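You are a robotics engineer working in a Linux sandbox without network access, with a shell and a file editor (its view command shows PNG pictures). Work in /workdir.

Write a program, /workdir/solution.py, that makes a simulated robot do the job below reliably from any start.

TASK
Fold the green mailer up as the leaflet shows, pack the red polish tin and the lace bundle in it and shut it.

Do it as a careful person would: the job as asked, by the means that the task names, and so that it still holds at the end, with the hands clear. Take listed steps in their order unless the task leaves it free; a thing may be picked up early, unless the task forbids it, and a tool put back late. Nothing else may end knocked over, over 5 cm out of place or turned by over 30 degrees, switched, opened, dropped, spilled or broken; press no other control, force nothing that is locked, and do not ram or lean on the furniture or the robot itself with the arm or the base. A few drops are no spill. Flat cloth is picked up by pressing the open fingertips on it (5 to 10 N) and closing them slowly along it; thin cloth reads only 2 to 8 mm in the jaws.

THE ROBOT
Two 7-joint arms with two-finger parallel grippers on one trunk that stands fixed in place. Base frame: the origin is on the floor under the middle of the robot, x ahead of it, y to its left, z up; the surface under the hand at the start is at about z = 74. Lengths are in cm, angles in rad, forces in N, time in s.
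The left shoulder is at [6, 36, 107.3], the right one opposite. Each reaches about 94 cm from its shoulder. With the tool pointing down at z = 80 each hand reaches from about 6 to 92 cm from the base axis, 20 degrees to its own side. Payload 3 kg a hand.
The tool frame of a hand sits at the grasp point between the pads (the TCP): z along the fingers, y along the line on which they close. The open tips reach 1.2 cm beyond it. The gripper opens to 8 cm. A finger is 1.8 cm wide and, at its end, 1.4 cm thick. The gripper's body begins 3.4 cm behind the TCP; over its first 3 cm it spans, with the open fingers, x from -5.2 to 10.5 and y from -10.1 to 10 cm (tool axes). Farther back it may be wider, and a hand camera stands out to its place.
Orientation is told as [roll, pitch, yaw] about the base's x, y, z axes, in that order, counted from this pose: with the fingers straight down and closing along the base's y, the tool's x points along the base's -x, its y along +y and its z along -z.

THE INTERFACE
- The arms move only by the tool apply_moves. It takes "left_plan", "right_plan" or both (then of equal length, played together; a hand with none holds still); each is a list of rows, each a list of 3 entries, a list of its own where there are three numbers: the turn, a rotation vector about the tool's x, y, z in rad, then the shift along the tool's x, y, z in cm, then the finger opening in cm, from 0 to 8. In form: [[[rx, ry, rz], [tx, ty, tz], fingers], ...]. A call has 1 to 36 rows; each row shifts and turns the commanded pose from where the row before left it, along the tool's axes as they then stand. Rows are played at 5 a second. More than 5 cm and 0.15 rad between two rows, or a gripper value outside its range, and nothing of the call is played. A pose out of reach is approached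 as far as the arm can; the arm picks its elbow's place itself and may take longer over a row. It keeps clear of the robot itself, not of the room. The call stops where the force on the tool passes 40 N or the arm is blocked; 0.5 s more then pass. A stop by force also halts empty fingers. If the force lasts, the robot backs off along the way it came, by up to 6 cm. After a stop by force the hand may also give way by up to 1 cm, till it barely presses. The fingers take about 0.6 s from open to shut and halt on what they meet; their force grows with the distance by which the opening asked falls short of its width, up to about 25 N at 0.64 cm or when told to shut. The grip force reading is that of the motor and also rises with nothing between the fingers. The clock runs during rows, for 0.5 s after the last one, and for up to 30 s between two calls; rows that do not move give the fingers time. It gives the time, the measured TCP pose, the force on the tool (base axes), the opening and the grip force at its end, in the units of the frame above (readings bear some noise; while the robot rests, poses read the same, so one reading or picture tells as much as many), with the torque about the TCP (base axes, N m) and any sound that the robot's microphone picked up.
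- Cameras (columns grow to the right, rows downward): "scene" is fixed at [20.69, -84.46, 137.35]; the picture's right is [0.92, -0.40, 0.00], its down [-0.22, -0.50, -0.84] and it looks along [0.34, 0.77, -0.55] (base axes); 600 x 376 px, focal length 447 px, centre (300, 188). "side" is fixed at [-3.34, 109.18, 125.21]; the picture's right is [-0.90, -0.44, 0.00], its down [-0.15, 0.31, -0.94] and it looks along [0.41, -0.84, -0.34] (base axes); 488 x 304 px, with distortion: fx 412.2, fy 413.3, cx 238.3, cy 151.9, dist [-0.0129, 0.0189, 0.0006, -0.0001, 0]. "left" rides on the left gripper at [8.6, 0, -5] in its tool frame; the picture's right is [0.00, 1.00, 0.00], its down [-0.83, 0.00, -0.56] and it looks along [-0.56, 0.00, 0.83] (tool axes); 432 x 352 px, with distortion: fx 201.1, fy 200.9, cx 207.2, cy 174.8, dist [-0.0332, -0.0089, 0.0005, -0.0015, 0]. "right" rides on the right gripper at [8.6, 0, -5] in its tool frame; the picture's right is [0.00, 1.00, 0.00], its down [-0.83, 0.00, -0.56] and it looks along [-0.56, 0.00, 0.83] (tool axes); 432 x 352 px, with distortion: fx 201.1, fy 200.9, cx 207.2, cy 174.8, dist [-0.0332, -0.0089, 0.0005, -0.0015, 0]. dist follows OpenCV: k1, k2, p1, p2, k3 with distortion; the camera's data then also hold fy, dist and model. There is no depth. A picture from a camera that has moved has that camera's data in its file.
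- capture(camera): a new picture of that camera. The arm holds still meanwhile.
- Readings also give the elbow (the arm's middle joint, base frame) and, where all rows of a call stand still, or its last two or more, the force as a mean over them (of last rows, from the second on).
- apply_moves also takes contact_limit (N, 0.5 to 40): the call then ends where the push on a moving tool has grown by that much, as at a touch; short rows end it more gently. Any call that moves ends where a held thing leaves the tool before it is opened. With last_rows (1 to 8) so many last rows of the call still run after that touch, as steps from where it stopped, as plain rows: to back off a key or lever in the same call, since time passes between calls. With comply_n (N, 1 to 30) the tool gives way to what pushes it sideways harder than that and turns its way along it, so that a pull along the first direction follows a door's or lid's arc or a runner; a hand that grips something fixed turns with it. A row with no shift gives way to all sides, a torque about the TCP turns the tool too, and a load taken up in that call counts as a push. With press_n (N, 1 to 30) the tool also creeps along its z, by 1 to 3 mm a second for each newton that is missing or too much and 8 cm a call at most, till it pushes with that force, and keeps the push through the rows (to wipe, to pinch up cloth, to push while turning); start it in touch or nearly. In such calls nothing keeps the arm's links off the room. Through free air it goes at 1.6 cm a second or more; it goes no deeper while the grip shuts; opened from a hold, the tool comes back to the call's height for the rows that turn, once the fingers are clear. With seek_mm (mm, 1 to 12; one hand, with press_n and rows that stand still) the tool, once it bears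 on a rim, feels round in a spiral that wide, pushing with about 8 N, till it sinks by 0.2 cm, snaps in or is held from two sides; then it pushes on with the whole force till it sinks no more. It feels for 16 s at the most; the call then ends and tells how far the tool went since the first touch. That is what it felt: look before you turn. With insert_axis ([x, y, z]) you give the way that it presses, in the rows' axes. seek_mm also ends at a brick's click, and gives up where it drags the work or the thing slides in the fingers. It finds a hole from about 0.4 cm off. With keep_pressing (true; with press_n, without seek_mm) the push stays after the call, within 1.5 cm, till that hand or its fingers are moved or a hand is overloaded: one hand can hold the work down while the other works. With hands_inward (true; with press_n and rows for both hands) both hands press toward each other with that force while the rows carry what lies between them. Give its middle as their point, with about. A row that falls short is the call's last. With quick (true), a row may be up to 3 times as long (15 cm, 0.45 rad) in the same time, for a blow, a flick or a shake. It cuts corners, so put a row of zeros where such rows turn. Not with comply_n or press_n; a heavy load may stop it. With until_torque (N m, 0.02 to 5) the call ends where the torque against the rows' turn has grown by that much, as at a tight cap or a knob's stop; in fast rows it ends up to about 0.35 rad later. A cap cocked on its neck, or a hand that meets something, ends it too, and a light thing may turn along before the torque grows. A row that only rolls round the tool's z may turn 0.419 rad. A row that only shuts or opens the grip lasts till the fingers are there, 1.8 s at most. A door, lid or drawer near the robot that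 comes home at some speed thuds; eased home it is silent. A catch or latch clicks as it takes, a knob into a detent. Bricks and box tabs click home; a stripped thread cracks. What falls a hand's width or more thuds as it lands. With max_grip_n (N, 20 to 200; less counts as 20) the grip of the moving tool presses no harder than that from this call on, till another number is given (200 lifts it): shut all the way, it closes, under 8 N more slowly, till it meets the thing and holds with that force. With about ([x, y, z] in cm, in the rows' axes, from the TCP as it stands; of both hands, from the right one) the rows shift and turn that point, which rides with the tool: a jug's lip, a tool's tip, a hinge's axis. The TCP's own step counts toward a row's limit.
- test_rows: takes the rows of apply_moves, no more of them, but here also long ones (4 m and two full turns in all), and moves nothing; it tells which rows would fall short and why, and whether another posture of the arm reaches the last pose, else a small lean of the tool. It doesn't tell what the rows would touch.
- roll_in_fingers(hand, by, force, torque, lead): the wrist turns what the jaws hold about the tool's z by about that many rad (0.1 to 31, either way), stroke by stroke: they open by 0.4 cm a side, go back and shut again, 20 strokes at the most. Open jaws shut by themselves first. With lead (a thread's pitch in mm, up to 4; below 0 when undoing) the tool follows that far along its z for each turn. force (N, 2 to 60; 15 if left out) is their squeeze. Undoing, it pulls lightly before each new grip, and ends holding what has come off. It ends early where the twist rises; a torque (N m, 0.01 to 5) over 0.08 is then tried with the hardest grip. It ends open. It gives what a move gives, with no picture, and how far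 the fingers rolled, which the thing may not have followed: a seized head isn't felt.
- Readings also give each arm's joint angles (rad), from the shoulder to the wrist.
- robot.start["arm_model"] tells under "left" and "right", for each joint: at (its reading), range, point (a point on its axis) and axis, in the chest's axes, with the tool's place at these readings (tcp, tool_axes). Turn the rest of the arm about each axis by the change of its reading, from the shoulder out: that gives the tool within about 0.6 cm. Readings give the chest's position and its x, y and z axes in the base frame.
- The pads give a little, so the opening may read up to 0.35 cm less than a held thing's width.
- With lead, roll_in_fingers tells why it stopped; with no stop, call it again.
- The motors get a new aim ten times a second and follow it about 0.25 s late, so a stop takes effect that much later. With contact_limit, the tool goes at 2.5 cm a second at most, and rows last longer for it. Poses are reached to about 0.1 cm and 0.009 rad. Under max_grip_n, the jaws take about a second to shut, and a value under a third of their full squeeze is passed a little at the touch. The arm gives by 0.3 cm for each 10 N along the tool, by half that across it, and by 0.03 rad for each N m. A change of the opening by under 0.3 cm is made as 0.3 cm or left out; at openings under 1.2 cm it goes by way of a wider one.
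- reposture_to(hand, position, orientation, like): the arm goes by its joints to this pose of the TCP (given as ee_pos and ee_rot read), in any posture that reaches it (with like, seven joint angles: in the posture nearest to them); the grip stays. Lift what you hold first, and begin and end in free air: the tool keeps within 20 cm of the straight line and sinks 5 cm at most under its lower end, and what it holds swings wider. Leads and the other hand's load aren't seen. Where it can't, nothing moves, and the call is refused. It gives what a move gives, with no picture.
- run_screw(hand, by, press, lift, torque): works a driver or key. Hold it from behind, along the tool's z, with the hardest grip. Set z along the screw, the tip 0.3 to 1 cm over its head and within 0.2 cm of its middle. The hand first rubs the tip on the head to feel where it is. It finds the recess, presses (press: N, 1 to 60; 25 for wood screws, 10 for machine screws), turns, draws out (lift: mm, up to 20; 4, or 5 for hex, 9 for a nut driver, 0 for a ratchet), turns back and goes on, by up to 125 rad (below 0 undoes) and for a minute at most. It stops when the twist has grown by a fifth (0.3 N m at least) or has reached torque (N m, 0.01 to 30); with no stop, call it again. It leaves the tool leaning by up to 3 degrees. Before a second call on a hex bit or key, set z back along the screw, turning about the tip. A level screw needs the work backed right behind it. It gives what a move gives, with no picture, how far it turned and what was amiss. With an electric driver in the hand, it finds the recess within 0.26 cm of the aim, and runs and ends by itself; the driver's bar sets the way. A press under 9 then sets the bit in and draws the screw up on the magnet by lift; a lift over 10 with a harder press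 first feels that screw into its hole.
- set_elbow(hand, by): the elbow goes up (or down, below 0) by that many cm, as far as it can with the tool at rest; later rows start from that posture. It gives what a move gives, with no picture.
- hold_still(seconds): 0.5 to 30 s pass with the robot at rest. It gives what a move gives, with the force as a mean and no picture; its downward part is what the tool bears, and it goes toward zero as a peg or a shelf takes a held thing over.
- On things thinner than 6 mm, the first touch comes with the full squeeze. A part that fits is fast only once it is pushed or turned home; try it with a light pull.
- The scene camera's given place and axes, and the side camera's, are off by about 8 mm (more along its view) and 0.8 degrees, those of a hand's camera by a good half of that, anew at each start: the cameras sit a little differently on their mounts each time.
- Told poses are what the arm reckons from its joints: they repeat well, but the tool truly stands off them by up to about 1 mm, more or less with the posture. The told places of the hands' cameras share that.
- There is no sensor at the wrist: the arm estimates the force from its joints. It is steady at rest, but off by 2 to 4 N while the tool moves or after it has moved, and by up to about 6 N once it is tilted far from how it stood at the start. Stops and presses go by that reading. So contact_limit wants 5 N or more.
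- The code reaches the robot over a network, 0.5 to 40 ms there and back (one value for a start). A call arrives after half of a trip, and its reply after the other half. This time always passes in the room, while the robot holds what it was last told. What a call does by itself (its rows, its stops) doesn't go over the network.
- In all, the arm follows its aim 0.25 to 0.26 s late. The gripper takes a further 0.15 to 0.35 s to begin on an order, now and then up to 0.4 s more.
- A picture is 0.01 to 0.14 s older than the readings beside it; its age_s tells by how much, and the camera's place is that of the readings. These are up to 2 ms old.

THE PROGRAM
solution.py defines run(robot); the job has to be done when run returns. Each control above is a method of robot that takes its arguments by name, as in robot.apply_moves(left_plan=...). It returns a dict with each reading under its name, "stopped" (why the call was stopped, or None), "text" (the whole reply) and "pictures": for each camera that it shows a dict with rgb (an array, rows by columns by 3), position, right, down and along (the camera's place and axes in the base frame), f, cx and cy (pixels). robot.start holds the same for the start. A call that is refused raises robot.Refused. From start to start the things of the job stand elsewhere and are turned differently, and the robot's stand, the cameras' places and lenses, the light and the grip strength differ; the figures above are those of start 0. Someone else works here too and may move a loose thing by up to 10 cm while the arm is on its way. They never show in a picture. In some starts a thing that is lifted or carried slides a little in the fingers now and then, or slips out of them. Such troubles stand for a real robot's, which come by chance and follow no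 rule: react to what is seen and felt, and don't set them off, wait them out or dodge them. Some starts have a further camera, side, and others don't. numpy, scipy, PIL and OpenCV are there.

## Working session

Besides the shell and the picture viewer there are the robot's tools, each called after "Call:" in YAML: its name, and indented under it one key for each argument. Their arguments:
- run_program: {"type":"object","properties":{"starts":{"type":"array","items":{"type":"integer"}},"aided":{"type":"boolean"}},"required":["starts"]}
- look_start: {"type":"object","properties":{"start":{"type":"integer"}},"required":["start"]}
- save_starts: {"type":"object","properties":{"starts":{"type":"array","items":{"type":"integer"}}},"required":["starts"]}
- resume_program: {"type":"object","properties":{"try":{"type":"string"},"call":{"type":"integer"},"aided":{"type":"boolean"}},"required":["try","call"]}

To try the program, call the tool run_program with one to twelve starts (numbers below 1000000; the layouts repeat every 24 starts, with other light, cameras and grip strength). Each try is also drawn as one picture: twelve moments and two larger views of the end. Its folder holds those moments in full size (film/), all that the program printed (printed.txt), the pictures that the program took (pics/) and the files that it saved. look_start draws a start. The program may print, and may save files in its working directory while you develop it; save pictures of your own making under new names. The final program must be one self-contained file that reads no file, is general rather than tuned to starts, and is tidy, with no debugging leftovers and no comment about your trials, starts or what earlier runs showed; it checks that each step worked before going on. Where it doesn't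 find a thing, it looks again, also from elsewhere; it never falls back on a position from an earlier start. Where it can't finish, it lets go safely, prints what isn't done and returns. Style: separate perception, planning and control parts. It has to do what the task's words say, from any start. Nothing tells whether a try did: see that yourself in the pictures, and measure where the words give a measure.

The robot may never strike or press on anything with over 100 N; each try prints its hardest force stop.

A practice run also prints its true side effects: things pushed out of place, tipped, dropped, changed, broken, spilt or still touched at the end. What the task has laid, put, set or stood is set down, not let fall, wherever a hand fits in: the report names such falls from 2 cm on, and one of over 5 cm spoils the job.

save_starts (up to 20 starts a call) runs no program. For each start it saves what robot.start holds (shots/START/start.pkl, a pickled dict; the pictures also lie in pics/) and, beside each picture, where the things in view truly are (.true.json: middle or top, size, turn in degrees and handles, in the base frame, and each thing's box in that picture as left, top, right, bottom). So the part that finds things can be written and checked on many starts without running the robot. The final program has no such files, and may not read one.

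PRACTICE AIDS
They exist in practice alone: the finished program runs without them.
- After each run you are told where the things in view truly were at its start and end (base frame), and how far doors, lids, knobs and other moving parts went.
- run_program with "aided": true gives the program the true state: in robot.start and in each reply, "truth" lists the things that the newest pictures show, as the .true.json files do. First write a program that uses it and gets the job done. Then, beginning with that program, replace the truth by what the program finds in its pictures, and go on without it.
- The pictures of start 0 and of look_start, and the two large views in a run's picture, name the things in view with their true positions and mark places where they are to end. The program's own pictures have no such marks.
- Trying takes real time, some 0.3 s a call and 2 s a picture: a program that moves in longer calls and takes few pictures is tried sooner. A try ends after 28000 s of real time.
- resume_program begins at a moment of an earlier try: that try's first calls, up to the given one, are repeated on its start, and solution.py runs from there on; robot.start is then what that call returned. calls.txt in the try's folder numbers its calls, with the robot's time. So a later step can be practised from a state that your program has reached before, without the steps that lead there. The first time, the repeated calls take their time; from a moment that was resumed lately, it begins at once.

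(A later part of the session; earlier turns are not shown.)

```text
truly, at the start (base frame, cm): green mailer middle [45.3, 2.1, 74.1], turned 25.0 degrees; red polish tin middle [38.9, 41.0, 75.0], turned 173.0 degrees; green mailer inside top [45.2, 2.5, 74.3], turned 25.0 degrees; lace bundle middle [40.7, -28.3, 74.8], turned -73.0 degrees; green mailer right lid wing middle [48.1, 22.6, 74.1], turned to 0.0 degrees (shut 90.0, open 0.0); green mailer front wall middle [49.0, -5.9, 74.1], turned to 0.0 degrees (shut 90.0, open 0.0); green mailer right front ear middle [59.8, -0.8, 74.1], turned to -0.0 degrees (shut 90.0, open 0.0); green mailer right back ear middle [52.6, 15.0, 74.1], turned to 0.0 degrees (shut 90.0, open 0.0); green mailer lid middle [38.1, 18.0, 74.1], turned to -0.0 degrees (shut 90.0, open 0.0); green mailer tuck flap middle [34.6, 25.5, 74.1], turned to -0.0 degrees (shut 90.0, open 0.0); green mailer back wall middle [41.7, 10.1, 74.1], turned to -0.0 degrees (shut 90.0, open 0.0); green mailer left front ear middle [38.0, -10.7, 74.1], turned to -0.0 degrees (shut 90.0, open 0.0); green mailer right outer wall middle [57.2, 7.5, 74.1], turned to -0.0 degrees (shut 90.0, open 0.0); green mailer right wall top middle [60.3, 9.0, 74.1], turned to 0.0 degrees (shut 90.0, open 0.0); green mailer right inner wall middle [63.4, 10.4, 74.1], turned to 0.0 degrees (shut 90.0, open 0.0); leaflet middle [80.5, -42.7, 87.3], turned -91.0 degrees
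truly, at the end (base frame, cm): green mailer middle [52.4, 17.1, 74.1], turned -93.0 degrees; red polish tin middle [51.2, 20.7, 75.3], turned 172.0 degrees; green mailer inside top [52.8, 17.1, 74.3], turned -93.0 degrees; lace bundle middle [52.6, 14.2, 75.1], turned -154.0 degrees; green mailer left wall top middle [52.9, 26.7, 80.5], turned to 87.8 degrees (shut 90.0, open 0.0); green mailer left front ear middle [49.7, 26.8, 77.2], turned to 89.5 degrees (shut 90.0, open 0.0); green mailer left outer wall middle [52.9, 27.0, 77.3], turned to 89.6 degrees (shut 90.0, open 0.0); green mailer left lid wing middle [52.9, 25.7, 77.9], turned to 94.3 degrees (shut 90.0, open 0.0); green mailer left inner wall middle [52.8, 26.3, 77.4], turned to 91.6 degrees (shut 90.0, open 0.0); green mailer left back ear middle [55.9, 26.5, 77.1], turned to 89.5 degrees (shut 90.0, open 0.0); green mailer lid middle [52.5, 17.1, 80.2], turned to 91.5 degrees (shut 90.0, open 0.0); green mailer front wall middle [46.7, 17.4, 77.3], turned to 89.3 degrees (shut 90.0, open 0.0); green mailer tuck flap middle [47.0, 17.4, 77.2], turned to 88.1 degrees (shut 90.0, open 0.0); green mailer back wall middle [58.0, 16.9, 77.3], turned to 90.9 degrees (shut 90.0, open 0.0)
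truly, parts that move: green mailer right lid wing turns from 90 (shut) to 0 (open) degrees: 0 at the start, 0 to 172 on the way, 91.8 at the end; green mailer front wall turns from 90 (shut) to 0 (open) degrees: 0 at the start, 0 to 90.1 on the way, 89.3 at the end; green mailer right front ear turns from 90 (shut) to 0 (open) degrees: -0 at the start, -0 to 167 on the way, 89.5 at the end; green mailer right back ear turns from 90 (shut) to 0 (open) degrees: 0 at the start, -56.7 to 158.8 on the way, 89.5 at the end; green mailer lid turns from 90 (shut) to 0 (open) degrees: -0 at the start, -0.7 to 91.5 on the way, 91.5 at the end; green mailer tuck flap turns from 90 (shut) to 0 (open) degrees: -0 at the start, -0 to 113.1 on the way, 88.1 at the end; green mailer back wall turns from 90 (shut) to 0 (open) degrees: -0 at the start, -0.4 to 157.4 on the way, 90.9 at the end; green mailer left front ear turns from 90 (shut) to 0 (open) degrees: -0 at the start, -0 to 158.3 on the way, 89.5 at the end

start 24: the program ran to its end; ended at 1061 s after 599 calls; force stops 1, the hardest at 40 N; side effects: none; picture: runs/090_start24/film.png
truly, at the start (base frame, cm): green mailer middle [45.2, 10.8, 74.1], turned -72.0 degrees; red polish tin middle [51.6, 37.5, 75.0], turned 73.0 degrees; green mailer inside top [45.5, 11.0, 74.3], turned -72.0 degrees; lace bundle middle [63.2, -5.1, 74.8], turned -134.0 degrees; green mailer right front ear middle [40.7, -3.3, 74.1], turned to -0.0 degrees (shut 90.0, open 0.0); green mailer left inner wall middle [38.9, 29.7, 74.1], turned to 0.0 degrees (shut 90.0, open 0.0); green mailer left back ear middle [49.6, 24.9, 74.1], turned to 0.0 degrees (shut 90.0, open 0.0); green mailer right outer wall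 middle [49.3, -1.5, 74.1], turned to -0.0 degrees (shut 90.0, open 0.0); green mailer right wall top middle [50.3, -4.8, 74.1], turned to 0.0 degrees (shut 90.0, open 0.0); green mailer left lid wing middle [58.3, 26.8, 74.1], turned to 0.0 degrees (shut 90.0, open 0.0); green mailer left wall top middle [40.0, 26.5, 74.1], turned to 0.0 degrees (shut 90.0, open 0.0); green mailer right inner wall middle [51.4, -8.1, 74.1], turned to 0.0 degrees (shut 90.0, open 0.0); green mailer front wall middle [36.8, 8.1, 74.1], turned to 0.0 degrees (shut 90.0, open 0.0); green mailer left outer wall middle [41.1, 23.2, 74.1], turned to -0.0 degrees (shut 90.0, open 0.0); green mailer right back ear middle [57.2, 2.2, 74.1], turned to 0.0 degrees (shut 90.0, open 0.0); green mailer back wall middle [53.5, 13.6, 74.1], turned to -0.0 degrees (shut 90.0, open 0.0)
truly, at the end (base frame, cm): green mailer middle [53.7, 22.0, 74.1], turned -97.0 degrees; red polish tin middle [52.2, 24.8, 75.3], turned 68.0 degrees; green mailer inside top [54.1, 22.0, 74.3], turned -97.0 degrees; lace bundle middle [53.1, 18.6, 75.1], turned -160.0 degrees; green mailer tuck flap middle [47.6, 22.8, 86.3], turned to 45.7 degrees (shut 90.0, open 0.0); green mailer left lid wing middle [54.4, 30.6, 81.8], turned to 91.8 degrees (shut 90.0, open 0.0); green mailer left wall top middle [54.8, 31.5, 80.5], turned to 87.1 degrees (shut 90.0, open 0.0); green mailer lid middle [54.7, 21.9, 83.6], turned to 53.4 degrees (shut 90.0, open 0.0); green mailer left front ear middle [51.7, 31.8, 77.1], turned to 89.5 degrees (shut 90.0, open 0.0); green mailer left outer wall middle [54.8, 31.8, 77.3], turned to 89.6 degrees (shut 90.0, open 0.0); green mailer left inner wall middle [54.7, 31.1, 77.4], turned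 to 92.3 degrees (shut 90.0, open 0.0); green mailer left back ear middle [57.8, 31.1, 77.1], turned to 89.5 degrees (shut 90.0, open 0.0); green mailer front wall middle [48.1, 22.7, 77.3], turned to 91.0 degrees (shut 90.0, open 0.0); green mailer right lid wing middle [52.3, 13.5, 81.8], turned to 91.5 degrees (shut 90.0, open 0.0); green mailer back wall middle [59.2, 21.4, 77.3], turned to 91.1 degrees (shut 90.0, open 0.0); leaflet middle [74.2, -37.9, 87.3], turned -93.0 degrees
truly, parts that move: green mailer right front ear turns from 90 (shut) to 0 (open) degrees: -0 at the start, -1.6 to 161.7 on the way, 89.5 at the end; green mailer left inner wall turns from 90 (shut) to 0 (open) degrees: 0 at the start, -0.1 to 125.3 on the way, 92.3 at the end; green mailer left back ear turns from 90 (shut) to 0 (open) degrees: 0 at the start, -64.6 to 152.8 on the way, 89.5 at the end; green mailer right outer wall turns from 90 (shut) to 0 (open) degrees: -0 at the start, -0.3 to 90.5 on the way, 89.6 at the end; green mailer right wall top turns from 90 (shut) to 0 (open) degrees: 0 at the start, -0.2 to 89.4 on the way, 84.6 at the end; green mailer left lid wing turns from 90 (shut) to 0 (open) degrees: 0 at the start, 0 to 172 on the way, 91.8 at the end; green mailer left wall top turns from 90 (shut) to 0 (open) degrees: 0 at the start, -0.1 to 90.2 on the way, 87.1 at the end; green mailer right inner wall turns from 90 (shut) to 0 (open) degrees: 0 at the start, 0 to 134.3 on the way, 94.8 at the end

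start 33: the program ran to its end; ended at 998 s after 575 calls; force stops 1, the hardest at 40 N; side effects: none; picture: runs/090_start33/film.png
truly, at the start (base frame, cm): green mailer middle [56.8, -2.3, 74.1], turned -161.0 degrees; red polish tin middle [35.7, 28.0, 75.0], turned 171.0 degrees; green mailer inside top [56.9, -2.6, 74.3], turned -161.0 degrees; lace bundle middle [46.5, -35.4, 74.8], turned -51.0 degrees; green mailer front wall middle [53.9, 6.0, 74.1], turned to 0.0 degrees (shut 90.0, open 0.0); green mailer tuck flap middle [65.2, -26.6, 74.1], turned to -0.0 degrees (shut 90.0, open 0.0); green mailer right front ear middle [42.6, 2.0, 74.1], turned to -0.0 degrees (shut 90.0, open 0.0); green mailer right lid wing middle [52.1, -22.4, 74.1], turned to 0.0 degrees (shut 90.0, open 0.0); green mailer lid middle [62.5, -18.7, 74.1], turned to -0.0 degrees (shut 90.0, open 0.0); green mailer left front ear middle [65.3, 9.9, 74.1], turned to -0.0 degrees (shut 90.0, open 0.0); leaflet middle [83.0, -41.0, 87.3], turned -90.0 degrees; green mailer back wall middle [59.7, -10.6, 74.1], turned to -0.0 degrees (shut 90.0, open 0.0); green mailer right back ear middle [48.3, -14.4, 74.1], turned to 0.0 degrees (shut 90.0, open 0.0); green mailer left lid wing middle [72.9, -15.2, 74.1], turned to 0.0 degrees (shut 90.0, open 0.0); green mailer right outer wall middle [44.5, -6.5, 74.1], turned to -0.0 degrees (shut 90.0, open 0.0); green mailer left outer wall middle [69.1, 2.0, 74.1], turned to -0.0 degrees (shut 90.0, open 0.0)
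truly, at the end (base frame, cm): green mailer middle [50.0, 10.9, 74.1], turned -97.0 degrees; red polish tin middle [48.7, 14.6, 75.3], turned 164.0 degrees; green mailer inside top [50.4, 10.8, 74.3], turned -97.0 degrees; lace bundle middle [50.0, 8.0, 75.1], turned 22.0 degrees; green mailer left wall top middle [51.2, 20.3, 80.5], turned to 87.1 degrees (shut 90.0, open 0.0); green mailer left front ear middle [48.0, 20.7, 77.2], turned to 89.5 degrees (shut 90.0, open 0.0); green mailer left outer wall middle [51.2, 20.7, 77.3], turned to 89.6 degrees (shut 90.0, open 0.0); green mailer left lid wing middle [51.1, 19.4, 77.9], turned to 92.6 degrees (shut 90.0, open 0.0); green mailer left inner wall middle [51.1, 20.0, 77.4], turned to 92.3 degrees (shut 90.0, open 0.0); green mailer left back ear middle [54.2, 20.0, 77.1], turned to 89.5 degrees (shut 90.0, open 0.0); green mailer lid middle [50.0, 10.9, 80.2], turned to 91.2 degrees (shut 90.0, open 0.0); green mailer front wall middle [44.3, 11.6, 77.3], turned to 89.2 degrees (shut 90.0, open 0.0); green mailer tuck flap middle [44.6, 11.6, 77.2], turned to 88.4 degrees (shut 90.0, open 0.0)
truly, parts that move: green mailer front wall turns from 90 (shut) to 0 (open) degrees: 0 at the start, 0 to 90 on the way, 89.2 at the end; green mailer tuck flap turns from 90 (shut) to 0 (open) degrees: -0 at the start, -0 to 105.4 on the way, 88.4 at the end; green mailer right front ear turns from 90 (shut) to 0 (open) degrees: -0 at the start, -0 to 163.1 on the way, 89.5 at the end; green mailer right lid wing turns from 90 (shut) to 0 (open) degrees: 0 at the start, 0 to 172 on the way, 92 at the end; green mailer lid turns from 90 (shut) to 0 (open) degrees: -0 at the start, -0.5 to 91.3 on the way, 91.2 at the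 end; green mailer left front ear turns from 90 (shut) to 0 (open) degrees: -0 at the start, -0 to 164.2 on the way, 89.5 at the end; green mailer back wall turns from 90 (shut) to 0 (open) degrees: -0 at the start, -0.4 to 157.9 on the way, 91.2 at the end; green mailer right back ear turns from 90 (shut) to 0 (open) degrees: 0 at the start, -58.4 to 159.4 on the way, 89.5 at the end
```

```bash
cd /workdir && cp -r src bak/src_f && ls && cat dev/sum.sh && dev/sum.sh 090 2>&1 | head -150
```

```text
__pycache__
bak
dev
old
pics
runs
shots
solution.py
src
start0
tmp
#!/bin/bash
# sum.sh RUN : short summary of each try of a run
for d in /workdir/runs/$1*; do echo "$(basename $d): $(grep '^==' $d/log.txt | awk '{printf "%s ",$2}')| $(tail -1 $d/log.txt)"; grep -E '^Trying|^Not done|^The mailer|   !|Error|Traceback' $d/log.txt | grep -v "held thing left" | sed 's/(the readings.*//; s/stopped in row//; s/the force on the tool passed its limit//' | cut -c1-130 | sed 's/^/    /'; done
090_start24: 0 50 149 169 209 250 305 348 382 423 462 488 503 529 548 565 581 | end 599 t1060 peak18
       ! 122  4 (left hand):  at 40 N 
    Trying to shut the lid: it did not hold.
    Trying to shut the lid: it did not hold.
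    Trying to shut the lid: it did not hold.
    Trying to shut the lid: it did not hold.
    Not done: shut the lid
090_start33: 0 50 164 183 222 263 331 374 408 448 484 512 525 551 | end 575 t998 peak19
       ! 138  5 (left hand):  at 40 N 
    The mailer is folded, packed and shut.
090_start39: 0 51 197 217 256 295 362 405 425 445 506 547 586 614 627 655 | end 680 t1146 peak19
    Trying to fold the right ears in: it did not hold.
    Trying to fold the right ears in: it did not hold.
    The mailer is folded, packed and shut.
090_start41: 0 56 236 255 293 334 413 456 489 518 555 593 623 636 662 | end 685 t1172 peak22
       ! 140 left hand out of reach, approached as far as the arm can
       ! 142 left hand out of reach, approached as far as the arm can
       ! 147 left hand out of reach, approached as far as the arm can
       ! 149 left hand out of reach, approached as far as the arm can
       ! 154 left hand out of reach, approached as far as the arm can
       ! 156 left hand out of reach, approached as far as the arm can
       ! 158 left hand out of reach, approached as far as the arm can
    Trying to pack the lace bundle: the lace bundle slipped out of the fingers.
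    The mailer is folded, packed and shut.
090_start42: 0 52 149 167 206 247 326 369 403 443 482 510 525 551 | end 575 t978 peak18
    The mailer is folded, packed and shut.
090_start43: 0 51 77 190 208 247 261 275 289 | end 305 t495 peak4
    Trying to break the back crease: the tin slipped out of the fingers.
       ! 131  4 (right hand):  at 40 N 
       ! 141 left hand out of reach, approached as far as the arm can
       ! 257  5 (right hand):  at 40 N 
    Trying to fold the left ears in: the right hand was stopped:  5 (right hand):  at 40 N 
       ! 271  5 (right hand):  at 54 N 
    Trying to fold the left ears in: the right hand was stopped:  5 (right hand):  at 54 N 
       ! 285  5 (right hand):  at 75 N 
    Trying to fold the left ears in: the right hand was stopped:  5 (right hand):  at 75 N 
       ! 299  5 (right hand):  at 40 N 
    Trying to fold the left ears in: the right hand was stopped:  5 (right hand):  at 40 N 
    Not done: fold the left ears in, lock the left wall, fold the right ears in, lock the right wall, pack the lace bundle, pack the t
090_start44: 0 50 134 221 239 278 319 400 443 492 533 572 599 614 640 | end 664 t1157 peak19
       ! 118  2 (right hand):  at 40 N 
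       ! 121  2 (right hand):  at 40 N 
    Trying to break the back crease: the left hand does not hold the right inner wall.
       ! 125 left hand out of reach, approached as far as the arm can
       ! 127 left hand out of reach, approached as far as the arm can
       ! 171 left hand out of reach, approached as far as the arm can
    The mailer is folded, packed and shut.
090_start46: 0 54 126 148 186 227 308 351 386 418 461 500 528 541 569 | end 591 t1024 peak16
    Trying to pack the lace bundle: the lace bundle slipped out of the fingers.
    The mailer is folded, packed and shut.
090_start47: 0 48 179 198 236 277 333 376 410 448 485 511 526 552 | end 576 t975 peak18
       ! 119  5 (right hand):  at 41 N 
       ! 132 left hand out of reach, approached as far as the arm can
    The mailer is folded, packed and shut.
090_start49: 0 51 116 173 193 233 274 344 387 424 484 523 549 564 594 | end 616 t1062 peak17
       ! 103  2 (left hand):  at 40 N 
    Trying to break the back crease: the right hand does not hold the right inner wall.
       ! 109 right hand out of reach, approached as far as the arm can
       ! 147  4 (left hand):  at 45 N 
    The mailer is folded, packed and shut.
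090_start59: 0 50 163 183 223 264 320 363 411 450 497 525 540 568 | end 592 t1049 peak18
    The mailer is folded, packed and shut.
090_start62: 0 53 193 215 254 295 353 396 456 485 528 567 595 610 636 | end 660 t1107 peak19
       ! 133  2 (left hand):  at 40 N 
    Trying to pack the lace bundle: the lace bundle slipped out of the fingers.
    The mailer is folded, packed and shut.
```

```bash
cd /workdir && wc -l src/*
```

```text
   201 src/a_base.py
    57 src/b_model.py
    28 src/c_site.py
   319 src/c_zeyes.py
   111 src/d_arm.py
   271 src/e_fold.py
   295 src/f_place.py
   142 src/g_hands.py
   619 src/h_job.py
  2043 total
```

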